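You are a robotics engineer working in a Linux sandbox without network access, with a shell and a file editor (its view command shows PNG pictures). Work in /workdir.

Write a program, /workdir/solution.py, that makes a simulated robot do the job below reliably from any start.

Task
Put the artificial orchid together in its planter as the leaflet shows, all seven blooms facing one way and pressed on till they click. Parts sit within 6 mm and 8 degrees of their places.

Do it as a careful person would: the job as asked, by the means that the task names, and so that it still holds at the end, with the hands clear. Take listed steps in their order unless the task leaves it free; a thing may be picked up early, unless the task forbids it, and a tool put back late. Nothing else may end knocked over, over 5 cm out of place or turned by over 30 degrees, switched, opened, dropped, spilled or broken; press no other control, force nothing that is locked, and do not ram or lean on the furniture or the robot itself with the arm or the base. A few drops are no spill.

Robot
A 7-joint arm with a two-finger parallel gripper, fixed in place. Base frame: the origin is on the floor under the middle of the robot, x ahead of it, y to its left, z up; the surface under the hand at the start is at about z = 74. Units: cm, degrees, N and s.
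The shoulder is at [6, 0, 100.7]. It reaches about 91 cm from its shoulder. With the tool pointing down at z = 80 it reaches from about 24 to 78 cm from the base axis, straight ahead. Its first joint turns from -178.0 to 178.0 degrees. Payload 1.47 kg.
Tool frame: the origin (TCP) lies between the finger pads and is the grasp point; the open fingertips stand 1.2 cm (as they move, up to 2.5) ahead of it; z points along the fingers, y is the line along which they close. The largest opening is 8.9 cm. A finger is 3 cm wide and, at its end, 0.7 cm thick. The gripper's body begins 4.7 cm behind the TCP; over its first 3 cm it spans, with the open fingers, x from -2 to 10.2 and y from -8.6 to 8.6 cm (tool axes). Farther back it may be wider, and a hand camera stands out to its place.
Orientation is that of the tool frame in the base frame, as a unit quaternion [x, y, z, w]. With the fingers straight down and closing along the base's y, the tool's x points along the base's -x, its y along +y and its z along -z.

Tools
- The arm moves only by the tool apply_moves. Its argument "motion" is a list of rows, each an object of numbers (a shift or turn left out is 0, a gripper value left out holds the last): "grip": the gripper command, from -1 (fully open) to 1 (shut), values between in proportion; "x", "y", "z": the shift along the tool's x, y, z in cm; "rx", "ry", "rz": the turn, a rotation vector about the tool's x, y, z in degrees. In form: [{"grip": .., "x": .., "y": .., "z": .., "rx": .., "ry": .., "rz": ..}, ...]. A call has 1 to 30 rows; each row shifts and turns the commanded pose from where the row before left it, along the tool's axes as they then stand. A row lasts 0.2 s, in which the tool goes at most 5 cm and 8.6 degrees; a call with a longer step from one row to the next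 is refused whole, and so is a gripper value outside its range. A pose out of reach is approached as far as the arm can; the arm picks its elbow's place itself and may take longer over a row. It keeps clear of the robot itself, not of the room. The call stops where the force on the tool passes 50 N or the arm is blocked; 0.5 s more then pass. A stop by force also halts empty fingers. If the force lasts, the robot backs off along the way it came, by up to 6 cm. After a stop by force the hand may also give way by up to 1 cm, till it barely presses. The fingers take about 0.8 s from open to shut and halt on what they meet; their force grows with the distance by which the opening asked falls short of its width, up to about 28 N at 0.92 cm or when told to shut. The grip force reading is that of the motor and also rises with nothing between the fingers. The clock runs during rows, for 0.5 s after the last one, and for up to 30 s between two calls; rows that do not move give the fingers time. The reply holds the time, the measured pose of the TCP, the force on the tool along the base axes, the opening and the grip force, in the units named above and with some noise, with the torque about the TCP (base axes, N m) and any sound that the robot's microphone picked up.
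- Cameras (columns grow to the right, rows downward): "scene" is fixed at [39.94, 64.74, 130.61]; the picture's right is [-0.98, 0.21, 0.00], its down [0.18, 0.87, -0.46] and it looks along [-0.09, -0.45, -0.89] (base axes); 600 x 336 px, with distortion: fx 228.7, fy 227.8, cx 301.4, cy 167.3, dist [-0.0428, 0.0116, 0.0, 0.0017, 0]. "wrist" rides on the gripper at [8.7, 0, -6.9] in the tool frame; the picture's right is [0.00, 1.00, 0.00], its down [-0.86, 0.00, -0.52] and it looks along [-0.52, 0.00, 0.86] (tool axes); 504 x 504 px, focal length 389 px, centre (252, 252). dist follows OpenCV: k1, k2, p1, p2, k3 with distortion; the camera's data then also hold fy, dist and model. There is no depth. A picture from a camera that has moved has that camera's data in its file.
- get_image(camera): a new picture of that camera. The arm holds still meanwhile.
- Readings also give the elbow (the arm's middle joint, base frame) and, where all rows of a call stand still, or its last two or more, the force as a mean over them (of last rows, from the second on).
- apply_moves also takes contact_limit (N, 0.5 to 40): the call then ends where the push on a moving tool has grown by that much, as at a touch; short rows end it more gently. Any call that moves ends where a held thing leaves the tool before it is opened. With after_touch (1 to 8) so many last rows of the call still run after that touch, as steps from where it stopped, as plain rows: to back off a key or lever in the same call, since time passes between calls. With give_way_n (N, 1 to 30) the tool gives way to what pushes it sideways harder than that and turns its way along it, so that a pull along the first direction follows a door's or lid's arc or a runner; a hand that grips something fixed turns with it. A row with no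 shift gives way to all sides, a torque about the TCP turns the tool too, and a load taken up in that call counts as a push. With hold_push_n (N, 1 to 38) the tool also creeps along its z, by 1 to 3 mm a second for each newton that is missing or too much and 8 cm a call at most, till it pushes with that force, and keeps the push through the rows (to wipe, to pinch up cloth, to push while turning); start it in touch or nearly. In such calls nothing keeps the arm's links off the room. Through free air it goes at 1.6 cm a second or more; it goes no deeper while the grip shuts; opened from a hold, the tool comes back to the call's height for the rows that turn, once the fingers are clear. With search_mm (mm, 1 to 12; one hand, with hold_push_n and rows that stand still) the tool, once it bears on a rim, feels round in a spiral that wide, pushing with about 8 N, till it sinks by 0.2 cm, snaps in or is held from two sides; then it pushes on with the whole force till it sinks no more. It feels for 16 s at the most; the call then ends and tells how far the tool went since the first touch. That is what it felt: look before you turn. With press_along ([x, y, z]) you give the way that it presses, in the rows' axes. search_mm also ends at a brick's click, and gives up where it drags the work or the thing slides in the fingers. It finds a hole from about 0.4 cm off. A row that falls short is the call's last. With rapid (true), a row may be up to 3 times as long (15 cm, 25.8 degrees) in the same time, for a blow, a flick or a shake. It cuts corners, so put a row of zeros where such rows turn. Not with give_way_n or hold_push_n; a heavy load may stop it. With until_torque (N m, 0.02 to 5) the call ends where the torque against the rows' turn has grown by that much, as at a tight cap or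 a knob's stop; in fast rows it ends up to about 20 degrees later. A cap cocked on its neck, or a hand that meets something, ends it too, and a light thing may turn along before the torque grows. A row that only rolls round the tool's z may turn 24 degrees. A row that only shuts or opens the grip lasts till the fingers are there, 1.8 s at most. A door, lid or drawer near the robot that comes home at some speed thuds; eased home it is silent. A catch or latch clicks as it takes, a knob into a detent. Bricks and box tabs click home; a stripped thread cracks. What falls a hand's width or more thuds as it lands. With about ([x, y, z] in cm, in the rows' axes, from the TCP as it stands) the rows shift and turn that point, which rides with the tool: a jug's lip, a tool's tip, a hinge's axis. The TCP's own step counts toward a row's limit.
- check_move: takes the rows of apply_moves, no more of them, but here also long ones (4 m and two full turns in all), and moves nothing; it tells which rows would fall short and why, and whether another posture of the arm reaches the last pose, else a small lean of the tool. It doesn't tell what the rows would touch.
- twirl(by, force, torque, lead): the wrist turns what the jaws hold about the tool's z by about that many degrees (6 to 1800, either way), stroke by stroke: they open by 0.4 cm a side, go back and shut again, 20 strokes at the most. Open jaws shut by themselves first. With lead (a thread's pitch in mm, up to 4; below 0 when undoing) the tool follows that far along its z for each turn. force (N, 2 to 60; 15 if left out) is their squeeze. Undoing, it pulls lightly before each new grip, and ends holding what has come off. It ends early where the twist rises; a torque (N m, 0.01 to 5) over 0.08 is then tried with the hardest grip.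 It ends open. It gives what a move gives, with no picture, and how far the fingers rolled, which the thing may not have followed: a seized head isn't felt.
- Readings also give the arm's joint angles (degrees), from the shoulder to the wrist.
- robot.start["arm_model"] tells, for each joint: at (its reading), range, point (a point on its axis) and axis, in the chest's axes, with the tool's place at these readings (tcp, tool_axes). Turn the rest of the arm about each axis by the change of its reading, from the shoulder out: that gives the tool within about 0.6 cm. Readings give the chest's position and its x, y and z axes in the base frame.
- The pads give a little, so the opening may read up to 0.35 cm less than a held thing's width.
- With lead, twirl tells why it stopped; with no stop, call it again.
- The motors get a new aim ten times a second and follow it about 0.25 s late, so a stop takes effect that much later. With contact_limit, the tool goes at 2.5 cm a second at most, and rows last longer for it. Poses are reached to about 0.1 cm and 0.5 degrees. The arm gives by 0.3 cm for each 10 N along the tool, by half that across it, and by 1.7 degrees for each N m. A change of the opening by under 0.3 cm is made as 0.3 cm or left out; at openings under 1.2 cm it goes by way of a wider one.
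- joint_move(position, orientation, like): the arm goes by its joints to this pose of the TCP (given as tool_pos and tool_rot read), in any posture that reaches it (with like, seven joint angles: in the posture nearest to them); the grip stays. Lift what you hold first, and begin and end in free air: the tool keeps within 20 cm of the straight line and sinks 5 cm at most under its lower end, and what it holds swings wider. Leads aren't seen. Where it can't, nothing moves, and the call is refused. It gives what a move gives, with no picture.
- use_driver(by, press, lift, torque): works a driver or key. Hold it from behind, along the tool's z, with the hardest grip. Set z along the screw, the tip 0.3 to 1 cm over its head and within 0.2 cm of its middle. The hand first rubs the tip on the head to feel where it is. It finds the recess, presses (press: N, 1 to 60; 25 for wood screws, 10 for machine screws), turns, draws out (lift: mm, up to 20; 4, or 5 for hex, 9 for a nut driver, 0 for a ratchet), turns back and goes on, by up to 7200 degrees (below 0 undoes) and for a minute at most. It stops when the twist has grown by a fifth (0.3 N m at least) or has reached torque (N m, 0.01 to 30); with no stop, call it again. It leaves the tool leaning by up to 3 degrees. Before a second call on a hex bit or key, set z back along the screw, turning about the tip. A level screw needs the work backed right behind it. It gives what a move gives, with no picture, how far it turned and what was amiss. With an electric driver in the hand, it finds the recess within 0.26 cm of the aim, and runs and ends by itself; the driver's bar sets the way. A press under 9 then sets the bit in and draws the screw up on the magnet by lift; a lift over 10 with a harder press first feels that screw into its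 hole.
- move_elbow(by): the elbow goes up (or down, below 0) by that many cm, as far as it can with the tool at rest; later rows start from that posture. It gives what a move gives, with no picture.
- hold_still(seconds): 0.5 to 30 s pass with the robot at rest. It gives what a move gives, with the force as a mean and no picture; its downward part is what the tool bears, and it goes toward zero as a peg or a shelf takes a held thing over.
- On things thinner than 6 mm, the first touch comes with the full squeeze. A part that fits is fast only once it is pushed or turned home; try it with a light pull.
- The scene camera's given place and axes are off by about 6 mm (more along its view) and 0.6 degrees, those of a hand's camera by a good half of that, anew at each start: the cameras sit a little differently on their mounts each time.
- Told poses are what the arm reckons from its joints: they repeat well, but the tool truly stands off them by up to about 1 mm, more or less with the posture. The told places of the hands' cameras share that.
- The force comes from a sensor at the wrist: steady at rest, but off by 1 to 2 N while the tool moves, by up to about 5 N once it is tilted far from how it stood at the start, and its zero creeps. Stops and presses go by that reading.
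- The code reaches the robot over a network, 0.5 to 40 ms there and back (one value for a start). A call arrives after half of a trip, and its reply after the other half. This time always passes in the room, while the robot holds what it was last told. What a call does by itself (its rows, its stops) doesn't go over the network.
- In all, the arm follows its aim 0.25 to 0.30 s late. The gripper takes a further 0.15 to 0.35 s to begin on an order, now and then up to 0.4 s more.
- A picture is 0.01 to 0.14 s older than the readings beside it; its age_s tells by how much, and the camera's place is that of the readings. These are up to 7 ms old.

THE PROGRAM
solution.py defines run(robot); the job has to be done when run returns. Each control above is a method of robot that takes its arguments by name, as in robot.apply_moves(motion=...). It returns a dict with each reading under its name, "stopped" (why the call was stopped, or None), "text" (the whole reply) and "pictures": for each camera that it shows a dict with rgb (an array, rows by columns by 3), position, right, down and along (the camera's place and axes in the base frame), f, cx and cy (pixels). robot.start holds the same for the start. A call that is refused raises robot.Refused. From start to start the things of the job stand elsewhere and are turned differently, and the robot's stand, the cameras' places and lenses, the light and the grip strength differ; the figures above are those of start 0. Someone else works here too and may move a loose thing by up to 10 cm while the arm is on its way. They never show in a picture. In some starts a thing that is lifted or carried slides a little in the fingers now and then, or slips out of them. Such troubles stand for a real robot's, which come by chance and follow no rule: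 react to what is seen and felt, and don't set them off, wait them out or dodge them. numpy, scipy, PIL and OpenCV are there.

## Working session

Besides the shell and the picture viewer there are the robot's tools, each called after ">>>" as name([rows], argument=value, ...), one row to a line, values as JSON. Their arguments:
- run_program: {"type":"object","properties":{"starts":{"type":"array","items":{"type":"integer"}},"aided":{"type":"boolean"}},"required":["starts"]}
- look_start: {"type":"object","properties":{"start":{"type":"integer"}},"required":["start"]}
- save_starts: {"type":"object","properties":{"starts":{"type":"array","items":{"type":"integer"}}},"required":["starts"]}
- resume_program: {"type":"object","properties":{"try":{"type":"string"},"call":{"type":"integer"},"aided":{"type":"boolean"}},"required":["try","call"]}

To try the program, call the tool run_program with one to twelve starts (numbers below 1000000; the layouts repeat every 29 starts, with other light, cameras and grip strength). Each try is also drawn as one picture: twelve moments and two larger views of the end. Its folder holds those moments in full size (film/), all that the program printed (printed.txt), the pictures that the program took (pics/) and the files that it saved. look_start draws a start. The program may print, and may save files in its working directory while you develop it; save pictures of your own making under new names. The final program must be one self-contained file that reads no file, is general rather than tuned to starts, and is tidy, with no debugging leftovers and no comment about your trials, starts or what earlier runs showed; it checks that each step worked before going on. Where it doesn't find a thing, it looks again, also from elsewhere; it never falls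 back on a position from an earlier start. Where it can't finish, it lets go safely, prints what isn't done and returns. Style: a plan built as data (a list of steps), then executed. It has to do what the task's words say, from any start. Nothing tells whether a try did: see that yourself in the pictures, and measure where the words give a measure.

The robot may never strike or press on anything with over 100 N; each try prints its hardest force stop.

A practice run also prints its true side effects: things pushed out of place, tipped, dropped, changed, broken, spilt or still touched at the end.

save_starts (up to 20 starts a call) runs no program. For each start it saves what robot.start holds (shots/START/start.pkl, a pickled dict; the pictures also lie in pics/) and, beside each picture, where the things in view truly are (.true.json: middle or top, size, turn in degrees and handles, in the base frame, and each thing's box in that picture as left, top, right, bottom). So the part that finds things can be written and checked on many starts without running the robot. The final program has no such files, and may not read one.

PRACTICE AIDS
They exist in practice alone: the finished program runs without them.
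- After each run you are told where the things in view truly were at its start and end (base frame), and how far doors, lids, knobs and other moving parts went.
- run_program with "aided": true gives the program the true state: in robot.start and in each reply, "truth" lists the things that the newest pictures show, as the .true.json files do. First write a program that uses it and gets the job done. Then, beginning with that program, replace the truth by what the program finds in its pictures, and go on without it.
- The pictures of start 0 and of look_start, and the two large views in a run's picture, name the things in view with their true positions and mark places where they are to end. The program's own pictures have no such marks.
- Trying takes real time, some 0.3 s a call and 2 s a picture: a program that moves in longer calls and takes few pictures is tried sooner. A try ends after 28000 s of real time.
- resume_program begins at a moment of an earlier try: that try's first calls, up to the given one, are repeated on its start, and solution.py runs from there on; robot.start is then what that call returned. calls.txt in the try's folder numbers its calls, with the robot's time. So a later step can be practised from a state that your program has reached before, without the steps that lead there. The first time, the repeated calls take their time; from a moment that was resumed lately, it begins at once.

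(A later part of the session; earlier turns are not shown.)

```bash
cd /workdir && cat prog/e*.py
```

```text
# ---------------------------------------------------------------- pictures
MOUNT = frame((-0.517, 0, 0.856), (-0.856, 0, -0.517), (8.68, 0, -6.93))


class Camera:
    """The hand camera's place on the tool and its colour balance, both found anew in each run."""

    def __init__(self):
        self.mount, self.gain = MOUNT, np.ones(3, np.float32)

    def balance(self, views):
        """Makes the table top, the darkest of the common colours, a grey of 70."""
        pixels = np.concatenate([cv2.blur(v.raw, (7, 7))[::6, ::6][~v.fingers[::6, ::6]] for v in views])
        logs = np.log(pixels + 1)
        tone = np.c_[logs[:, 1] / 3, logs[:, [0, 2]] - logs[:, 1:2]]
        tried = tone[::80]
        crowd = cKDTree(tone).query_ball_point(tried, 0.06, return_length=True)
        dark = tried[:, 0] < tried[crowd > 0.35 * crowd.max(), 0].min() + 0.1
        table = length(tone - tried[(crowd * dark).argmax()]) < 0.1
        self.gain = (70 / np.median(pixels[table], 0)).astype(np.float32)


def ramp(value, low, high):
    return np.clip((value - low) / (high - low), 0, 1)


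def sample(image, pixels):
    """The image's values at any array of pixels; zero outside."""
    flat = pixels.reshape(-1, 2).astype(np.float32)
    rows = np.concatenate([flat, np.zeros((256 - len(flat) % 256, 2), np.float32)]).reshape(-1, 256, 2)
    values = cv2.remap(image, rows, None, cv2.INTER_LINEAR).reshape((-1,) + image.shape[2:])
    return values[:len(flat)].reshape(pixels.shape[:-1] + image.shape[2:])


class View:
    """A picture of the hand camera, with the tool's pose and the hand's opening as they were."""

    def __init__(self, camera, picture, tool_place, width):
        self.camera, self.raw, self.load = camera, picture['rgb'].astype(np.float32), []
        self.focal, self.centre = picture['f'], np.array([picture['cx'], picture['cy']]) - 0.5
        self.size = np.array(self.raw.shape[1::-1])
        self.tool = pose((frame(picture['along'], picture['down'], 0) @ inverse(MOUNT))[:3, :3], tool_place)
        self.hand = Thing('hand', self.tool, finger_boxes(width))

    @property
    def T(self):
        return self.tool @ self.camera.mount

    def project(self, points):
        T = self.T
        local = (points - T[:3, 3]) @ T[:3, :3]
        return self.focal * local[..., :2] / np.maximum(local[..., 2:], 0.5) + self.centre

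    def scale(self, point):
        """Pixels to a cm at that point."""
        return self.focal / max(3, np.dot(point - self.T[:3, 3], self.T[:3, 2]))

    def covers(self, pixels, margin=0):
        return ((pixels > margin) & (pixels < self.size - 1 - margin)).all(-1)

    def shows(self, thing):
        pixels = self.project(apply(thing.T, thing.shape.hull))
        ahead = (apply(thing.T, thing.shape.hull) - self.T[:3, 3]) @ self.T[:3, 2] > 1
        return ahead.any() and (pixels[ahead].max(0) > 0).all() and (pixels[ahead].min(0) < self.size).all()

    def silhouette(self, T, pieces, zoom=1):
        mask = np.zeros(self.size[::-1] * zoom, np.uint8)
        corners = (self.project(apply(T, np.concatenate(pieces))) + 0.5) * zoom - 0.5
        corners = np.round(np.clip(corners, -9000, 9000) * 16).astype(np.int32)
        for piece in np.split(corners, np.cumsum([len(piece) for piece in pieces[:-1]], dtype=int)):
            cv2.fillConvexPoly(mask, cv2.convexHull(piece), 1, cv2.LINE_8, 4)
        return mask

    def shadow(self, things, grow=0):
        """The pixels that the things cover."""
        mask = np.zeros(self.size[::-1], np.uint8)
        for thing in things:
            if self.shows(thing):
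                mask |= self.silhouette(thing.T, thing.shape.pieces)
        return cv2.dilate(mask, np.ones((2 * grow + 1,) * 2, np.uint8)) > 0

    def stray(self, colour, things, grow):
        """The pixels that have that colour, though none of the things can give it to them."""
        known = self.fingers | self.shadow([thing for thing in things if colour in thing.shape.coloured], grow)
        return (self.colours[colour] > 0.6) & ~known

    def depths(self, things):
        """For each pixel, about how far the nearest of the things is."""
        depths = np.full(self.size[::-1], 999, np.float32)
        pieces = [apply(thing.T, piece) for thing in things if self.shows(thing) for piece in thing.shape.pieces]
        away = [length(piece.mean(0) - self.T[:3, 3]) for piece in pieces]
        for i in np.argsort(away)[::-1]:
            corners = np.clip(self.project(pieces[i]), -9000, 9000).round().astype(np.int32)
            cv2.fillConvexPoly(depths, cv2.convexHull(corners), float(away[i]))
        return cv2.erode(depths, np.ones((7, 7), np.uint8))

    def fingers(self):
        """The pixels that the hand and its load cover."""
        return self.shadow([self.hand] + self.load, 6)

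    def image(self):
        return self.raw * self.camera.gain

    def colours(self):
        """How surely each pixel has each of the colours that matter."""
        r, g, b = cv2.split(cv2.GaussianBlur(self.image, (0, 0), 0.7))
        total = r + g + b + 30
        plain = 1 - ramp((np.maximum(np.maximum(r, g), b) - np.minimum(np.minimum(r, g), b)) / total, 0.06, 0.09)
        return {'green': ramp(np.minimum(2 * g - r - b, 3 * (g - r)) / total, 0.04, 0.10),
                'pink': ramp((np.minimum(r, b) - g) / total, 0.01, 0.05),
                'wood': ramp((r - b) / total, 0.06, 0.09) * ramp(r - g, 0, 8) * ramp(g - b, 0, 8),
                'black': 1 - ramp(r + g + b, 18, 32),
                'white': ramp(g, 115, 145) * plain}


# ---------------------------------------------------------------- fitting shapes to edges
def outline(view, T, pieces):
    """Points on the outline of the pieces, in their own frame, with their outward directions in the picture."""
    corners = np.concatenate(pieces)
    pixels = view.project(apply(T, corners)).astype(np.float32)
    starts = np.cumsum([0] + [len(piece) for piece in pieces])
    rings = [a + cv2.convexHull(pixels[a:b], returnPoints=False)[:, 0] for a, b in zip(starts, starts[1:])]
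    i, j = np.concatenate(rings), np.concatenate([np.roll(ring, -1) for ring in rings])
    shown = view.covers(pixels[i], -150) & view.covers(pixels[j], -150)
    i, j = i[shown], j[shown]
    sides = pixels[j] - pixels[i]
    run = np.r_[0, np.cumsum(length(sides))]
    at = np.arange(1, run[-1], max(2.0, 0.15 * view.scale(apply(T, corners.mean(0)))))
    k = np.searchsorted(run, at) - 1
    part = ((at - run[k]) / (run[k + 1] - run[k]))[:, None]
    normals = unit(sides[k, ::-1] * (1, -1))
    beyond = (pixels[i[k]] + part * sides[k])[:, None] + normals[:, None] * np.array([[1.1], [2.5]])
    free = sample(view.silhouette(T, pieces, 2), np.round(2 * beyond + 0.5)).max(1) == 0
    return (corners[i[k]] * (1 - part) + corners[j[k]] * part)[free], normals[free]


def nearest_edges(view, pixels, normals, reach, colour, scale):
    """The offset along each normal to the likeliest edge, and how clear that is. With no colour, light must end."""
    steps = np.arange(-round(reach) - 3, round(reach) + 3.1, 0.5)
    probes = pixels[:, None] + normals[:, None] * steps[:, None]
    slope = 2 * ndimage.gaussian_filter1d(sample(view.image, probes), 1.4, axis=1, order=1, mode='nearest')
    slope = length(slope) if colour else np.maximum(0, -slope[..., 0])
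    inner = slope[:, 6:-6]
    clear = (inner >= slope[:, 5:-7]) & (inner >= slope[:, 7:-5])
    clear = clear * inner / (inner + 6) * (1 - 0.3 * np.abs(steps[6:-6]) / reach)
    if colour:
        sure = np.maximum(sample(view.colours[colour], probes), 0.8 * sample(view.colours['black'], probes))
        past_sheen = sample(view.colours[colour], pixels[:, None] - normals[:, None] * scale * np.array([[0.4], [0.9]]))
        inside = np.maximum(np.maximum(sure[:, 2:-10], sure[:, 4:-8]), 0.55 * past_sheen.max(1, keepdims=True))
        clear *= inside * (1 - 0.45 * np.minimum(sure[:, 10:-2], sure[:, 11:-1]))
    rows, best = np.arange(len(pixels)), clear.argmax(1)
    before, peak, after = (slope[rows, best + k] for k in (5, 6, 7))
    between_steps = np.clip((before - after) / (2 * (before - 2 * peak + after) - 1e-6), -1, 1)
    return steps[best + 6] + 0.5 * between_steps, clear[rows, best]


class Sight:
    """What one view shows of one thing, given the other things that may hide it or blend with it."""

    def __init__(self, view, thing, others):
        self.view, self.thing, others = view, thing, others + view.load
        self.screens = [view.hand] + [t for t in others if isinstance(t.shape, Block) and t.kind != 'room']
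        self.depths = view.depths([t for t in others if isinstance(t.shape, Part)])

    def visible(self, points, margin):
        eye, pixels = self.view.T[:3, 3], self.view.project(points)
        ok = self.view.covers(pixels, margin) & ((points - eye) @ self.view.T[:3, 2] > 3)
        ok &= sample(self.depths, pixels.round()) > length(points - eye) + 0.7
        for screen in self.screens:
            ok &= ~screen.shape.crosses(screen.local(eye), screen.local(points))
        return ok

    def expected(self, T):
        """For each colour, the points of the thing at pose T that should show as edges, and their normals."""
        view, shape = self.view, self.thing.shape
        if isinstance(shape, Block):
            marks = self.thing.marks
            marks = marks[~shape.crosses(apply(inverse(T), view.T[:3, 3]), marks[:, 0])]
            at, along, dark = np.moveaxis(view.project(apply(T, marks)), 1, 0)
            normals = unit((along - at)[:, ::-1] * (1, -1))
            yield None, marks[:, 0], normals * np.sign(dots(normals, dark - at))[:, None]
            return
        depth = {colour: length(apply(T, spots.mean(0)) - view.T[:3, 3]) for colour, spots in shape.spots.items()}
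        nearer = []
        for colour in sorted(depth, key=depth.get):
            points, normals = outline(view, T, shape.coloured[colour])
            if nearer and len(points):
                free = sample(view.silhouette(T, nearer), view.project(apply(T, points))) == 0
                points, normals = points[free], normals[free]
            yield colour, points, normals
            nearer = nearer + shape.coloured[colour]

    def match(self, T, reach):
        """Finds edges within reach (cm) of the expected ones. Tells how many were expected."""
        self.scale = self.view.scale(apply(T, self.thing.shape.middle))
        reach = np.clip(reach * self.scale, 2, 30)
        found, count = [np.zeros((0, 7))], 0
        for colour, points, normals in self.expected(T):
            if not len(points):
                continue
            pixels = self.view.project(apply(T, points))
            ok = self.visible(apply(T, points), 5)
            if ok.any():
                off, clear = nearest_edges(self.view, pixels[ok], normals[ok], reach, colour, self.scale)
                found.append(np.c_[points[ok], normals[ok], pixels[ok] + off[:, None] * normals[ok]][clear > 0.25])
                count += ok.sum()
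        self.points, self.normals, self.edges = np.split(np.concatenate(found), [3, 5], axis=1)
        self.reach = reach
        return count

    def misses(self, T):
        return dots(self.view.project(apply(T, self.points)) - self.edges, self.normals)

    def equations(self, T, pivot, margin=0):
        """Weighted misses, and their slopes: for a nudge about the pivot, the margin and a nudge of the camera."""
        C, world = self.view.T, apply(T, self.points)
        local = (world - C[:3, 3]) @ C[:3, :3]
        pull = np.c_[self.normals, -dots(self.normals, local[:, :2]) / local[:, 2]] * self.view.focal / local[:, 2:]
        push, lever = pull @ C[:3, :3].T @ pivot[:3, :3], (world - pivot[:3, 3]) @ pivot[:3, :3]
        miss = self.misses(T) + margin
        weight = 0.5 / np.sqrt(1 + (miss / max(0.6, self.reach / 4)) ** 2)
        slopes = np.c_[push, np.radians(np.cross(lever, push)), np.ones(len(miss)), -pull, -np.radians(np.cross(local, pull))]
        return miss * weight, slopes * weight[:, None]


FREE = (3, 3, 3, 30, 30, 30)
LEVEL = (0.5, 0.5, 0.08, 0.25, 0.25, 2)
LYING = (1, 1, 0.2, 5, 5, 10)
SEATED = (0.2, 0.2, 0.1, 2, 2, 4)


def fit(thing, views, others, spread=FREE, reaches=(1.0, 0.6, 0.3, 0.15, 0.1), pivot=None, prior=None):
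    """The pose near thing.T that suits the edges best, the share of edges that agree, and their number.

    spread tells how far the thing may shift and turn from the prior pose, along and about the pivot's axes.
    """
    pivot = shift(thing.middle) if pivot is None else pivot
    others = [other for other in others if other is not thing]
    sights = [Sight(view, thing, others) for view in views if view.shows(thing)]
    held = inverse(pivot) @ (thing.T if prior is None else prior)
    T, v, count = thing.T, np.r_[offset(pivot, thing.T @ inverse(held)), 0], 0
    stiff = 1 / np.r_[spread, 0.4] ** 2  # the seventh unknown is a margin, in pixels, by which all edges stand out
    for reach in reaches if sights else ():
        count = sum(sight.match(T, reach) for sight in sights)
        trust = min(1, 80 / (count + 1))
        for _ in range(4):
            miss, slopes = map(np.concatenate, zip(*(sight.equations(T, pivot @ shift(v[:3]), v[6]) for sight in sights)))
            J = slopes[:, :7]
            v = v - np.linalg.solve(trust * J.T @ J + np.diag(stiff), trust * J.T @ miss + stiff * v)
            T = pivot @ nudge(v) @ held
    agree = sum((np.abs(sight.misses(T)) < max(1.2, 0.08 * sight.scale)).sum() for sight in sights)
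    return rigid(T), agree / max(count, 1), count


def calibrate(camera, things, views, others):
    """Finds the camera's mount together with the poses of some level blocks."""
    sights = [[Sight(view, thing, [t for t in others if t is not thing]) for view in views if view.shows(thing)]
              for thing in things]
    stiff = 1 / np.r_[np.tile((3, 3, 0.005, 0.02, 0.02, 30), len(things)), 0.5, 0.5, 0.5, 0.5, 0.5, 0.5] ** 2
    starts = [thing.nominal for thing in things]
    v = np.concatenate([offset(T, thing.T) for T, thing in zip(starts, things)] + [offset(MOUNT, camera.mount)])
    for reach in (1.0, 0.6, 0.3, 0.2, 0.1, 0.1):
        for thing, group in zip(things, sights):
            for sight in group:
                sight.match(thing.T, min(reach, 0.25) if thing.kind == 'moss' else reach)
        for _ in range(3):
            A, b = np.diag(stiff), stiff * v
            for k, (thing, group) in enumerate(zip(things, sights)):
                miss, J = map(np.concatenate, zip(*(sight.equations(thing.T, thing.T) for sight in group)))
                J, columns = np.delete(J, 6, 1), np.r_[6 * k:6 * k + 6, -6:0]
                A[np.ix_(columns, columns)] += J.T @ J
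                b[columns] += J.T @ miss
            v = v - np.linalg.solve(A, b)
            camera.mount = MOUNT @ nudge(v[-6:])
            for k, thing in enumerate(things):
                thing.T = starts[k] @ nudge(v[6 * k:6 * k + 6])


# ---------------------------------------------------------------- finding things
class Chart:
    """The table seen from above, put together from views, in cells of half a cm."""
    CELL = 0.5
    XS, YS = np.arange(-30, 115, CELL), np.arange(-100, 115, CELL)

    def __init__(self, views):
        self.views = views

    def layer(self, colour, z):
        """The mean of that colour in the plane at height z, and how many views see each cell."""
        points = np.stack(np.broadcast_arrays(self.XS, self.YS[:, None], z), -1)
        total, seen = np.zeros((2,) + points.shape[:2], np.float32)
        for view in self.views:
            pixels, free = view.project(points), (~view.fingers).astype(np.float32)
            total += sample(view.colours[colour] * free, pixels)
            seen += sample(free, pixels)
        return total / np.maximum(seen, 0.01), seen

    def peaks(self, colour, z, boxes, yaws, count):
        """The level poses at which the colour best suits a pattern of boxes (x from, x to, half y, weight)."""
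        layer, seen = self.layer(colour, z)
        layer = np.where(seen > 0.5, layer, 0.3).astype(np.float32)
        radius = max(math.hypot(max(-box[0], box[1]), box[2]) for box in boxes)
        x, y = np.meshgrid(*[np.arange(-int(radius / self.CELL), int(radius / self.CELL) + 1) * self.CELL] * 2)
        best, best_yaw = np.full(layer.shape, -9.0), np.zeros(layer.shape)
        for yaw in yaws:
            u, v = x * cos(yaw) + y * sin(yaw), y * cos(yaw) - x * sin(yaw)
            pattern, taken = np.zeros(x.shape, np.float32), np.zeros(x.shape, bool)
            for low, high, half, weight in boxes:
                box = (u >= low) & (u <= high) & (np.abs(v) <= half) & ~taken
                pattern[box], taken = weight / box.sum(), taken | box
            score = cv2.filter2D(layer, -1, pattern)
            best_yaw[score > best] = yaw
            best = np.maximum(best, score)
        rows, columns = np.nonzero((best == ndimage.maximum_filter(best, 7)) & (best > 0.25))
        order = np.argsort(-best[rows, columns])[:count]
        return [(best[i, j], upright(self.XS[j], self.YS[i], z, best_yaw[i, j]))
                for i, j in zip(rows[order], columns[order])]


def patch(half_x, half_y):
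    """The pattern of a rectangle of one colour with none of it round about."""
    return [(-half_x + 1.2, half_x - 1.2, half_y - 1.2, 0.3), (-half_x, half_x, half_y, 0.7),
            (-half_x - 1.5, half_x + 1.5, half_y + 1.5, -1)]


PATTERNS = {
    'planter': ('white', [(-8.6, 8.6, 2.9, 0), (-10, 10, 4.4, 1), (-12, 12, 6.4, -1)]),
    'leaflet': ('white', [(0, 3, 21, 1), (0, 3, 24, -0.5), (-3, 0, 24, -0.7)]),
    'moss': ('green', patch(8.5, 2.8)),
    'leaf rack': ('wood', patch(13.5, 4.5)),
    'bloom rack': ('wood', patch(13, 5.4)),
    'spike rack': ('wood', patch(12, 4.5)),
}


def find_block(kind, views, others):
    """The likeliest block of that kind as it stands on the table, with a score, or None."""
    colour, boxes = PATTERNS[kind]
    yaws = range(0, 360, 4) if kind == 'leaflet' else range(0, 180, 4)
    tries = {'moss': [shift(x, y, 0) for x, y in grid([0, -0.6, 0.6], [0, -0.6, 0.6])],
             'leaf rack': [np.eye(4), turn(Z, 180)]}.get(kind, [np.eye(4)])
    reaches = (0.4, 0.3, 0.15) if kind == 'moss' else (2, 1, 0.5, 0.3)
    best = None
    for match, T in Chart(views).peaks(colour, TABLE + HEIGHTS[kind], boxes, yaws, 4):
        if any(other.distance(T[None, :3, 3] - Z)[0] < 0 for other in others if other.kind in PATTERNS):
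            continue
        for change in tries:
            thing = Thing(kind, T @ change)
            thing.T, agree, count = fit(thing, views, others, (3, 3, 0.3, 0.5, 0.5, 30), reaches, shift(thing.place))
            thing.score = agree * count / (count + 15) + match
            if count > 40 and thing.score > (best.score if best else 0.85):
                best = thing
            if agree > 0.9:
                break
    return best


def find_racked(rack, views, others, flips):
    """The parts that stand in a rack. The rack is turned by whichever of the flips suits them best."""
    ways = []
    for flip in flips:
        parts = []
        for kind, local in RACKS[rack.kind]:
            part = Thing(kind, rack.T @ turn(Z, flip) @ local @ turn(Y, 2))
            if all(length(part.place - other.place) > 1.5 for other in others if other.base is rack):
                part.T, agree, count = fit(part, views, others, SEATED, (0.6, 0.3, 0.2), part.T)
                part.score, part.seat = agree * count / (count + 15), Seat(rack, local)
                parts.append(part)
        parts = [part for part in parts if part.score > {'leaf rack': 0.7, 'spike rack': 0.5}.get(rack.kind, 0.15)]
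        ways.append((flip, parts))
    flip, parts = max(ways, key=lambda way: sum(part.score ** 2 for part in way[1]))
    rack.T = rack.T @ turn(Z, flip)
    return parts


class Field:
    """For the cells round a spot: how far they lie, as the views see them, from pixels of a colour."""
    CELL = 0.4

    def __init__(self, views, colour, low, high, others):
        self.low = low
        axes = [np.arange(a, b, self.CELL) for a, b in zip(low, high)]
        points = np.stack(np.meshgrid(*axes, indexing='ij'), -1).astype(np.float32)
        flat = points.reshape(-1, 3)
        blocks = [t for t in others if isinstance(t.shape, Block) and t.distance(flat[::97]).min() < 12]
        total, seen = np.full(len(flat), 0.1), np.full(len(flat), 0.25)
        for view in views:
            pixels = view.project(flat)
            if not view.covers(pixels[::97]).any():
                continue
            stray = view.stray(colour, others, 2)
            blind = view.fingers | view.shadow([t for t in others if t.shape.coloured], 2) & ~stray
            gap = cv2.distanceTransform((~stray).astype(np.uint8), cv2.DIST_L2, 3)
            gap, free = sample(np.dstack([gap, ~blind]).astype(np.float32), pixels).T
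            gap = np.sqrt(np.minimum(gap / view.scale((low + high) / 2), 2))
            for block in blocks:
                if block.kind != 'room':
                    behind = np.flatnonzero(sample(view.shadow([block]).astype(np.uint8), pixels) * free * gap)
                    free[behind[block.shape.crosses(block.local(view.T[:3, 3]), block.local(flat[behind]))]] = 0
            total, seen = total + gap * free, seen + free
        buried = np.any([block.distance(flat) < -self.CELL for block in blocks], 0)
        self.cost = np.pad(np.where(buried, 1.5, total / seen).reshape(points.shape[:3]), 1, constant_values=1.5)

    def at(self, points):
        cells = np.clip(((points - self.low) / self.CELL + 1.5).astype(int), 0, np.array(self.cost.shape) - 1)
        return self.cost[cells[..., 0], cells[..., 1], cells[..., 2]]


def likely_poses(shape, field, spot, up):
    """Two poses of a part near the spot, with about that side up, at which its points have the right colour."""
    random = np.random.default_rng(0)
    corners, spots = spread_out(shape.hull, 12) - shape.middle, shape.spots[shape.colour] - shape.middle

    def cost(R, middles):
        hover = np.abs(middles[:, 2] + (R[:, 2] @ corners.T).min(1) - TABLE)
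        return (0.01 * np.minimum(hover, 4) + 0.5 * np.maximum(0, 0.55 - R[:, 2] @ up)
                + field.at(spots @ R.transpose(0, 2, 1) + middles[:, None]).mean(1))
    R = Rotation.random(54000, random).as_matrix()
    R = R[R[:, 2] @ up > 0.55]
    middles = spot + random.uniform(-1, 1, (len(R), 3)) * (6, 6, 0)
    middles[:, 2] = TABLE - (R[:, 2] @ corners.T).min(1) + 12 * random.random(len(R)) ** 4
    costs = cost(R, middles)
    for keep, size in zip(np.geomspace(400, 40, 30).astype(int), np.geomspace(1.2, 0.12, 30)):
        best = np.argsort(costs)[:keep]
        R, middles, costs = R[best], middles[best], costs[best]
        for _ in range(4):
            tried_R = Rotation.from_rotvec(random.normal(0, 0.2 * size, (keep, 3))).as_matrix() @ R
            tried_middles = middles + random.normal(0, 0.7 * size, (keep, 3))
            tried = cost(tried_R, tried_middles)
            better = tried < costs
            R[better], middles[better], costs[better] = tried_R[better], tried_middles[better], tried[better]
    poses = [pose(R[i], middles[i] - R[i] @ shape.middle) for i in np.argsort(costs)]
    return poses[:1] + [T for T in poses if apart(T, poses[0])[1] > 25][:1]


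def stray_spots(views, colour, others):
    """Places on the table where the views show that colour though no known thing lies there, largest first."""
    points = []
    for view in views:
        rows, columns = np.nonzero(view.stray(colour, others, 4)[::2, ::2])
        rays = np.c_[(2 * np.c_[columns, rows] - view.centre) / view.focal, np.ones(len(rows))] @ view.T[:3, :3].T
        rays = rays[rays[:, 2] < -0.3]
        points.append(thin_out(view.T[:3, 3] + rays * (TABLE + 2 - view.T[2, 3]) / rays[:, 2:], 0.5))
    points = np.concatenate(points)
    points, spots = points[length(points[:, :2]) < 100], []
    while len(points):
        crowd = cKDTree(points).query_ball_point(points, 6, return_length=True)
        if crowd.max() < 12:
            break
        spots.append(points[length(points - points[crowd.argmax()]) < 6].mean(0))
        points = points[length(points - spots[-1]) > 8]
    return spots


def find_part(kinds, views, others, spot):
    """The part of one of those kinds that lies loose near the spot, or None."""
    size = max(length(SHAPES[kind].hull - SHAPES[kind].middle).max() for kind in kinds)
    low, high = np.r_[spot[:2] - size - 6, TABLE - 0.3], np.r_[spot[:2] + size + 6, TABLE + 20]
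    field = Field(views, SHAPES[kinds[0]].colour, low, high, others)
    found = [Thing(kind, T) for kind in kinds for up in (X, Y, Z, -X, -Y, -Z)
             for T in likely_poses(SHAPES[kind], field, spot, up)]
    found = ranked(found, views, others, (0.8, 0.4))[:4]
    best = ranked(found + look_alikes(found[0]), views, others, (0.8, 0.5, 0.3, 0.2))[0]
    return best if best.score > 0.55 else None


def look_alikes(part):
    """The part turned by half turns about its main axes; a bloom also with each petal in the place of another."""
    middle, axes = shift(part.shape.middle), np.linalg.eigh(np.cov(part.shape.skin.T))[1]
    turns = [turn(axis, 180) for axis in axes.T]
    if part.kind == 'bloom':
        middle, turns = shift(PETALS), [turn(X, roll) @ turn(Z, flip) for roll, flip in grid(range(0, 360, 72), (0, 180))]
    return [part.at(part.T @ middle @ T @ inverse(middle)) for T in turns]


def ranked(guesses, views, others, reaches):
    """The guesses at a loose part, fitted to the views, the best first. One that is sunk in a block loses."""
    for guess in guesses:
        guess.T, agree, count = fit(guess, views, others, reaches=reaches)
        sunk = -min(other.distance(apply(guess.T, guess.shape.hull)).min() for other in others)
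        guess.score = agree * count / (count + 15) - 0.2 * np.clip(sunk - 0.5, 0, 1)
    return sorted(guesses, key=lambda guess: -guess.score)
```

```bash
cd /workdir && cat prog/f*.py prog/g*.py
```

```text
# ---------------------------------------------------------------- moving the robot
class Arm:
    """Moves the robot and keeps its last reading."""

    def __init__(self, robot):
        self.robot, self.reading, self.grip, self.clicks = robot, robot.start, -1.0, 0

    @property
    def tool(self):
        return pose(Rotation.from_quat(self.reading['tool_rot']).as_matrix(), self.reading['tool_pos'])

    @property
    def joints(self):
        return np.array(self.reading['joint angles'], float)

    @property
    def width(self):
        return self.reading['gripper_width']

    @property
    def force(self):
        return np.array(self.reading['force'], float)

    def call(self, control, **arguments):
        """Runs one control and tells why it stopped early, if it did."""
        self.reading = getattr(self.robot, control)(**arguments)
        self.clicks += bool(re.search('^heard.*(snap|click)', self.reading['text'], re.MULTILINE))
        return self.reading['stopped']

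    def move(self, *goals, step=4.0, rest=1, **options):
        """Takes the tool through the poses in straight lines."""
        rows, here = [], self.tool
        for goal in goals:
            distance, twist = apart(here, goal)
            for T in between(here, goal, max(1, math.ceil(distance / step), math.ceil(twist / min(8, 8 * step)))):
                rows.append(dict(zip(('x', 'y', 'z', 'rx', 'ry', 'rz'), offset(here, T).tolist()), grip=self.grip))
                here = T
        rows += [{'grip': self.grip}] * rest
        for first in range(0, len(rows), 30):
            if self.call('apply_moves', motion=rows[first:first + 30], **options):
                break
        return self.reading['stopped']

    def set_hand(self, width):
        self.grip = float(np.clip(1 - 2 * width / OPEN, -1, 1))
        self.call('apply_moves', motion=[{'grip': self.grip}])

    def swing(self, goal):
        """Goes to a posture by the joints, in short stages. Tells whether the arm kept to them."""
        start, done = self.joints, 0
        stage = 1 / math.ceil(np.abs(goal - start).max() / 45 + 1e-6)
        while done < 0.999:
            for share in (1, 1.4, 0.6, 1.8, 0.3):
                ahead = min(1, done + share * stage)
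                q = start + ahead * (goal - start)
                T = tool_at(q)
                with contextlib.suppress(self.robot.Refused):
                    self.call('joint_move', position=T[:3, 3].tolist(), like=q.tolist(),
                              orientation=Rotation.from_matrix(T[:3, :3]).as_quat().tolist())
                    break
            else:
                return False
            if self.reading['stopped'] or np.abs(self.joints - q).max() > 15:
                return False
            done = ahead
        return True


# ---------------------------------------------------------------- keeping track of the things
COLOURS = {'leaf': 'green', 'spike': 'green', 'bloom': 'pink'}
SWEEP = ([(52, azimuth, 130, 55) for azimuth in (-48, -16, 16, 48, 80)]  # the eye's radius, azimuth and height; the
         + [(75, azimuth, 124, 67) for azimuth in (64, 32, 0, -32)])     # radius at which it looks at the table
UNKNOWN = Block((shift(75, 0, 88), (50, 120, 14)), (shift(0, 80, 88), (40, 50, 14)))
IN_HAND = (0.3, 0.1, 0.3, 4, 10, 4)


def polar(radius, azimuth, z):
    return np.array([radius * cos(azimuth), radius * sin(azimuth), z])


def upsets(thing):
    """The ways in which a thing may have been shifted or turned further than its edges can be followed."""
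    if isinstance(thing.shape, Block):
        return [shift(x, y, 0) for x, y in sorted(grid(*[np.arange(-1.6, 1.7, 0.8)] * 2), key=length)[1:]]
    if thing.sort == 'spike':
        return [turn(axis, degrees) for degrees in (2, -2, 4, -4) for axis in (X, Y, Z)]
    if thing.base and thing.base.kind == 'bloom rack':
        return [turn(Z, degrees) for degrees in sorted(range(-168, 181, 12), key=abs)[1:]]
    return []


def slipped(part, pivot, most):
    """Copies of a held part as it may lie after a slip between the pads, turned by so many degrees at most."""
    step = min(12, np.degrees(1.1 / length(apply(part.T, part.shape.hull) - pivot[:3, 3]).max()))
    slips = [turn(Y, step * n) for n in range(-int(most / step), int(most / step) + 1)]
    if most:
        slips += [turn(axis, a) for axis in (X, Z) for a in (10, -10, 20, -20) if part.kind != 'bloom']
        slips += [shift(size * way) for way in (X, Z) for size in (0.8, -0.8, 1.6, -1.6)]
    return [part.at(pivot @ slip @ inverse(pivot) @ part.T) for slip in slips]


class Bench:
    """What is known of the things on the table, with the looks and moves that keep it true."""

    def __init__(self, robot):
        self.arm, self.camera = Arm(robot), Camera()
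        self.things = [Thing('room', np.eye(4))]
        self.carried = None  # the transfer whose part is in the hand
        self.ground = None  # the edges of an area that is known to be table
        self.shunned = []  # poses at which a part could not be set down
        self.sweeps, self.calibrated = 0, False

    @property
    def held(self):
        return self.carried and self.carried.part

    def every(self, kind):
        return [thing for thing in self.things if thing.kind == kind]

    def the(self, kind):
        if not self.every(kind):
            raise Trouble(f'the {kind} is not to be seen')
        return self.every(kind)[0]

    def besides(self, *left_out):
        """The things on the table, but for these."""
        return [thing for thing in self.things if thing not in left_out and thing is not self.held]

    def family(self, base):
        """A thing with all that sits on it."""
        return [base] + [thing for child in self.things if child.base is base for thing in self.family(child)]

    def inland(self, points):
        """How far the points lie within the area that is known to be table."""
        return -(points[..., :2] @ self.ground[:, :2].T + self.ground[:, 2]).max(-1)

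    def relocate(self, thing, T):
        change = T @ inverse(thing.T)
        for member in self.family(thing.base if thing.kind == 'moss' and thing.base else thing):
            member.T = rigid(change @ member.T)

    def forget(self, thing):
        self.things = [other for other in self.things if other not in self.family(thing)]

    # ---- moving
    def space(self, things):
        load = self.held and apply(inverse(self.carried.grasp), self.held.shape.skin)
        return Space(things, self.arm.width, load)

    def go(self, tools, ways=(), margin=0.0, extra=()):
        """Takes the tool to whichever of the poses is easiest to get to. Tells whether there was one."""
        space, tools, options = self.space(self.besides() + list(extra)), np.array(tools), []
        for tool in tools[space.tool_room(tools) > margin] if margin else tools:
            options += zip(*space.stances(tool, self.arm.joints, ways, keep=3, step=12.0 if margin else 4.0))
        for gap, (goal, _) in itertools.product((3.5, 1.8), sorted(options, key=lambda option: option[1])[:4]):
            path = space.route(self.arm.joints, goal, gap)
            arrived = path and all(self.arm.swing(posture) for posture in path)
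            self.check_grip()
            if arrived:
                return True
        return False

    def move(self, *tools, **options):
        stopped = self.arm.move(*tools, **options)
        self.check_grip()
        return stopped

    def check_grip(self):
        """Raises Trouble if the part has left the hand."""
        if self.held:
            self.held.T = self.arm.tool @ inverse(self.carried.grasp)
            if self.arm.width < 0.08:
                part, self.carried = self.held, None
                self.forget(part)
                raise Trouble(f'the {part.kind} slipped out of the hand')

    # ---- looking
    def picture(self):
        self.arm.call('hold_still', seconds=0.5)
        self.check_grip()
        picture = self.arm.robot.get_image(camera='wrist')['pictures']['wrist']
        view = View(self.camera, picture, self.arm.reading['tool_pos'], self.arm.width)
        if self.held:
            self.held.T = view.tool @ inverse(self.carried.grasp)
            view.load = [Thing(self.held.kind, self.held.T)]
        return view

    def look(self, point, count=2, distance=22, unlike=()):
        """Close views of a point, from sides that differ from each other and from those of the given views."""
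        if not self.held:
            self.arm.set_hand(OPEN)
        views = []
        screens = [thing for thing in self.besides()
                   if thing.distance(point[None]) > 0.7 and length(thing.middle - point) > 0.1]
        for further, tilt in ((0, 25), (6, 25), (6, 45), (14, 25), (14, 45), (6, 60)):
            ways = np.array([polar(sin(tilt), azimuth, cos(tilt)) for azimuth in range(0, 360, 30)])
            lines = point + ways[:, None] * np.arange(1, distance, 0.5)[:, None]
            eyes = point + (distance + further) * ways[ball_room(screens, lines, np.zeros(lines.shape[1])) > 0.3]
            while len(views) < count:
                tools = [frame(point - eye, -Z, eye) @ turn(X, -6) @ inverse(MOUNT) for eye in eyes
                         if all(angle(eye - point, view.T[:3, 3] - point) > 28 for view in [*unlike, *views])]
                if not tools or not self.go(tools, margin=3):
                    break
                views.append(self.picture())
        return views

    def track(self, thing, views, reaches=(0.6, 0.3, 0.15, 0.1), enough=0.5):
        """Corrects a thing's pose by the views. Tells whether they show it there; None if they can't."""
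        others = self.besides(thing)
        spread = LEVEL if isinstance(thing.shape, Block) else SEATED if thing.seat else LYING
        pivot = shift(thing.middle) if spread is LYING else thing.nominal
        T, agree, count = fit(thing, views, others, spread, reaches, pivot, thing.nominal)
        best = np.eye(4)
        for change in upsets(thing) if count > 15 and agree < (0.85 if spread is LEVEL else 0.6) else ():
            moved = thing.nominal @ change
            trial = fit(thing.at(moved), views, others, spread, reaches, moved)
            if trial[1] > max(0.8, agree + 0.12) and trial[2] > 30:
                (T, agree, count), best = trial, change
            if agree > 0.85:
                break
        if thing.kind == 'bloom' and thing.seat:
            thing.seat = Seat(thing.base, thing.seat.local @ best)
        if count < 6:
            return None
        if agree < enough * (0.5 if thing.kind == 'bloom' else 1):
            return False if count > 15 else None
        self.relocate(thing, T)
        return True

    def track_hold(self, view):
        """Finds how the part lies in the fingers now. Tells whether the view shows it."""
        part, others, view.load = self.held, self.besides(), []
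        pivot = view.tool @ shift(0, 0, fingertip(self.arm.width) - 1)
        found = [fit(part, [view], others, (1e-3,) * 6, (0.1,), pivot)]
        doubt = (0.3 if part.failures else 0.9) / math.sqrt(max(30, found[0][2]))
        for T, most, enough in ((part.T, 0, 1 - doubt / 2), (part.T, 35, 0.55),
                                (view.tool @ inverse(self.carried.planned), 120, 0)):
            for guess in slipped(part.at(T), pivot, most):
                guess.T = fit(guess, [view], others, IN_HAND, (0.8, 0.5, 0.3), pivot)[0]
                found.append(fit(guess, [view], others, IN_HAND, (0.3, 0.15, 0.1), pivot))
            agree, count, moved = np.array([(agree, count, part.away(T)) for T, agree, count in found]).T
            scores = agree * np.minimum(1, count / (0.7 * count.max() + 1)) ** 0.4 * np.minimum(1, count / 25)
            scores -= np.interp(moved, (0, 0.6, 4, 20), (0, doubt, doubt, 0.45))
            if max(scores) > enough:
                break
        if max(scores) > 0.35:
            part.T = found[np.argmax(scores)][0]
            self.carried.grasp = rigid(inverse(part.T) @ view.tool)
        self.carried.blind = part.sort == 'spike' and not Sight(view, part, []).visible(apply(part.T, [Z, 2.5 * Z]), 5).any()
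        view.load = [Thing(part.kind, part.T)]
        return max(scores) > 0.35

    def examine(self, part):
        """Looks closely at a loose part. Unless it clearly lies as thought, other poses are tried too."""
        views, others = self.look(part.middle), self.besides(part)
        best = ranked([part.at(part.T)], views, others, (1.0, 0.6, 0.3, 0.15))[0]
        if views and best.score < 0.88:
            views += self.look(part.middle, 2, unlike=views)
            guesses = [best, *look_alikes(best), find_part([part.kind], views, others, part.middle)]
            best = ranked(list(filter(None, guesses)), views, others, (0.6, 0.3, 0.15))[0]
        if views and best.score < 0.55:
            self.forget(part)
            raise Trouble(f'the {part.kind} is not where it was')
        part.T, part.examined = best.T, True

    # ---- finding everything
    def sweep(self):
        """Views of the whole table; each sweep takes them from slightly other places."""
        unknown = [] if self.calibrated else [Thing('unknown', np.eye(4), UNKNOWN)]
        if not self.held:
            self.arm.set_hand(OPEN)
        if not self.calibrated:
            self.move(raised(self.arm.tool, 117 - self.arm.tool[2, 3]), rest=0)
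        aside, views = (0, 10, -10)[self.sweeps % 3], []
        for radius, azimuth, height, aim in SWEEP if self.arm.joints[0] < 16 else SWEEP[4::-1] + SWEEP[:4:-1]:
            eye, target = polar(radius, azimuth + aside, height), polar(aim, azimuth + aside, TABLE)
            tools = [frame(target - eye, X, eye) @ turn(Z, roll) @ inverse(MOUNT) for roll in range(0, 360, 45)]
            if self.go(tools, margin=2, extra=unknown):
                views.append(self.picture())
        self.sweeps += 1
        if len(views) < 3:
            self.move(raised(self.arm.tool, 8), step=1, contact_limit=4)
            raise Trouble('the arm cannot get a view of the table')
        return views

    def survey(self):
        """Looks over the whole table, and finds what has moved or is missing."""
        views = self.sweep()
        if not self.calibrated:
            self.start_afresh(views)
        else:
            self.recheck(views)
        self.find_blocks(views)
        self.find_in_racks(views)
        if not self.calibrated:
            self.tune_camera(views)
        self.find_loose(views)
        for spot in self.hiding_places(views):
            if self.missing():
                near = self.look(spot, 2, 26)
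                self.find_in_racks(views + near)
                self.find_loose(views + near, spot)
        if self.ground is None:
            covered = np.concatenate([apply(thing.T, thing.shape.hull) for thing in self.things[1:] if not thing.base])
            self.ground = ConvexHull(covered[:, :2]).equations

    def tune_camera(self, views):
        """Finds the camera's mount more closely, with near views of the moss."""
        planter, moss = self.the('planter'), self.the('moss')
        near = self.look(moss.place)
        self.track(moss, near, enough=0.25)
        calibrate(self.camera, [planter, moss], views + near, self.things)
        if not self.track(moss, near, enough=0.7):
            raise Trouble('the moss is not where it was')
        self.calibrated = moss.examined = True

    def start_afresh(self, views):
        self.things = self.every('room')
        self.camera.balance(views)
        for kind in ('planter', 'moss'):
            self.things += filter(None, [find_block(kind, views, self.things)])
            self.the(kind)
            calibrate(self.camera, self.things[1:], views, self.things)

    def recheck(self, views):
        """Follows the blocks that have moved, and forgets the parts that are gone."""
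        for thing in self.besides(self.the('room')):
            if isinstance(thing.shape, Block) and not thing.base and not self.track(thing, views):
                found = find_block(thing.kind, views, self.besides(*self.family(thing)))
                if found:
                    self.relocate(thing, min(found.T, found.T @ turn(Z, 180), key=lambda T: apart(T, thing.T)[1]))
        for thing in self.besides():
            if thing.kind == 'moss' and thing.base:
                self.track(thing, views)
            if isinstance(thing.shape, Part) and (not thing.base or thing.failures):
                if self.track(thing, views, (0.6, 0.3, 0.2), 0.35 if thing.seat else 0.55) is False:
                    self.forget(thing)

    def find_blocks(self, views):
        while True:
            found = [find_block(kind, views, self.besides()) for kind in PATTERNS if not self.every(kind)]
            if not any(found):
                return
            self.things.append(max(filter(None, found), key=lambda block: block.score))

    def missing(self):
        return [kind for kind, count in STOCK.items() if len(self.every(kind)) < count]

    def find_in_racks(self, views):
        for rack in self.racks_of(self.missing()):
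            flips = (0,) if rack.examined else (0, 180)
            for part in sorted(find_racked(rack, views, self.besides(), flips), key=lambda part: -part.score):
                if part.kind in self.missing():
                    self.things.append(part)
                    rack.examined = True

    def racks_of(self, kinds):
        return [thing for thing in self.things if any(kind in kinds for kind, _ in RACKS.get(thing.kind, ()))]

    def find_loose(self, views, only_near=None):
        for sort, colour in COLOURS.items():
            tried = []
            while len(tried) < 4:
                kinds = [kind for kind in self.missing() if kind.endswith(sort)]
                spots = [spot for spot in stray_spots(views, colour, self.besides()) if kinds
                         and all(length(spot - other) > 3 for other in tried)
                         and (only_near is None or length(spot - only_near) < 12)]
                if not spots:
                    break
                part = find_part(kinds, views, self.besides(), spots[0])
                if part:
                    self.things.append(part)
                else:
                    tried.append(spots[0])

    def hiding_places(self, views):
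        """The places that are worth a closer look for the missing parts."""
        colours = {COLOURS[kind.split()[-1]] for kind in self.missing()}
        return ([spot for colour in sorted(colours) for spot in stray_spots(views, colour, self.besides())[:3]]
                + [rack.place + 3 * Z for rack in self.racks_of(self.missing())])
```

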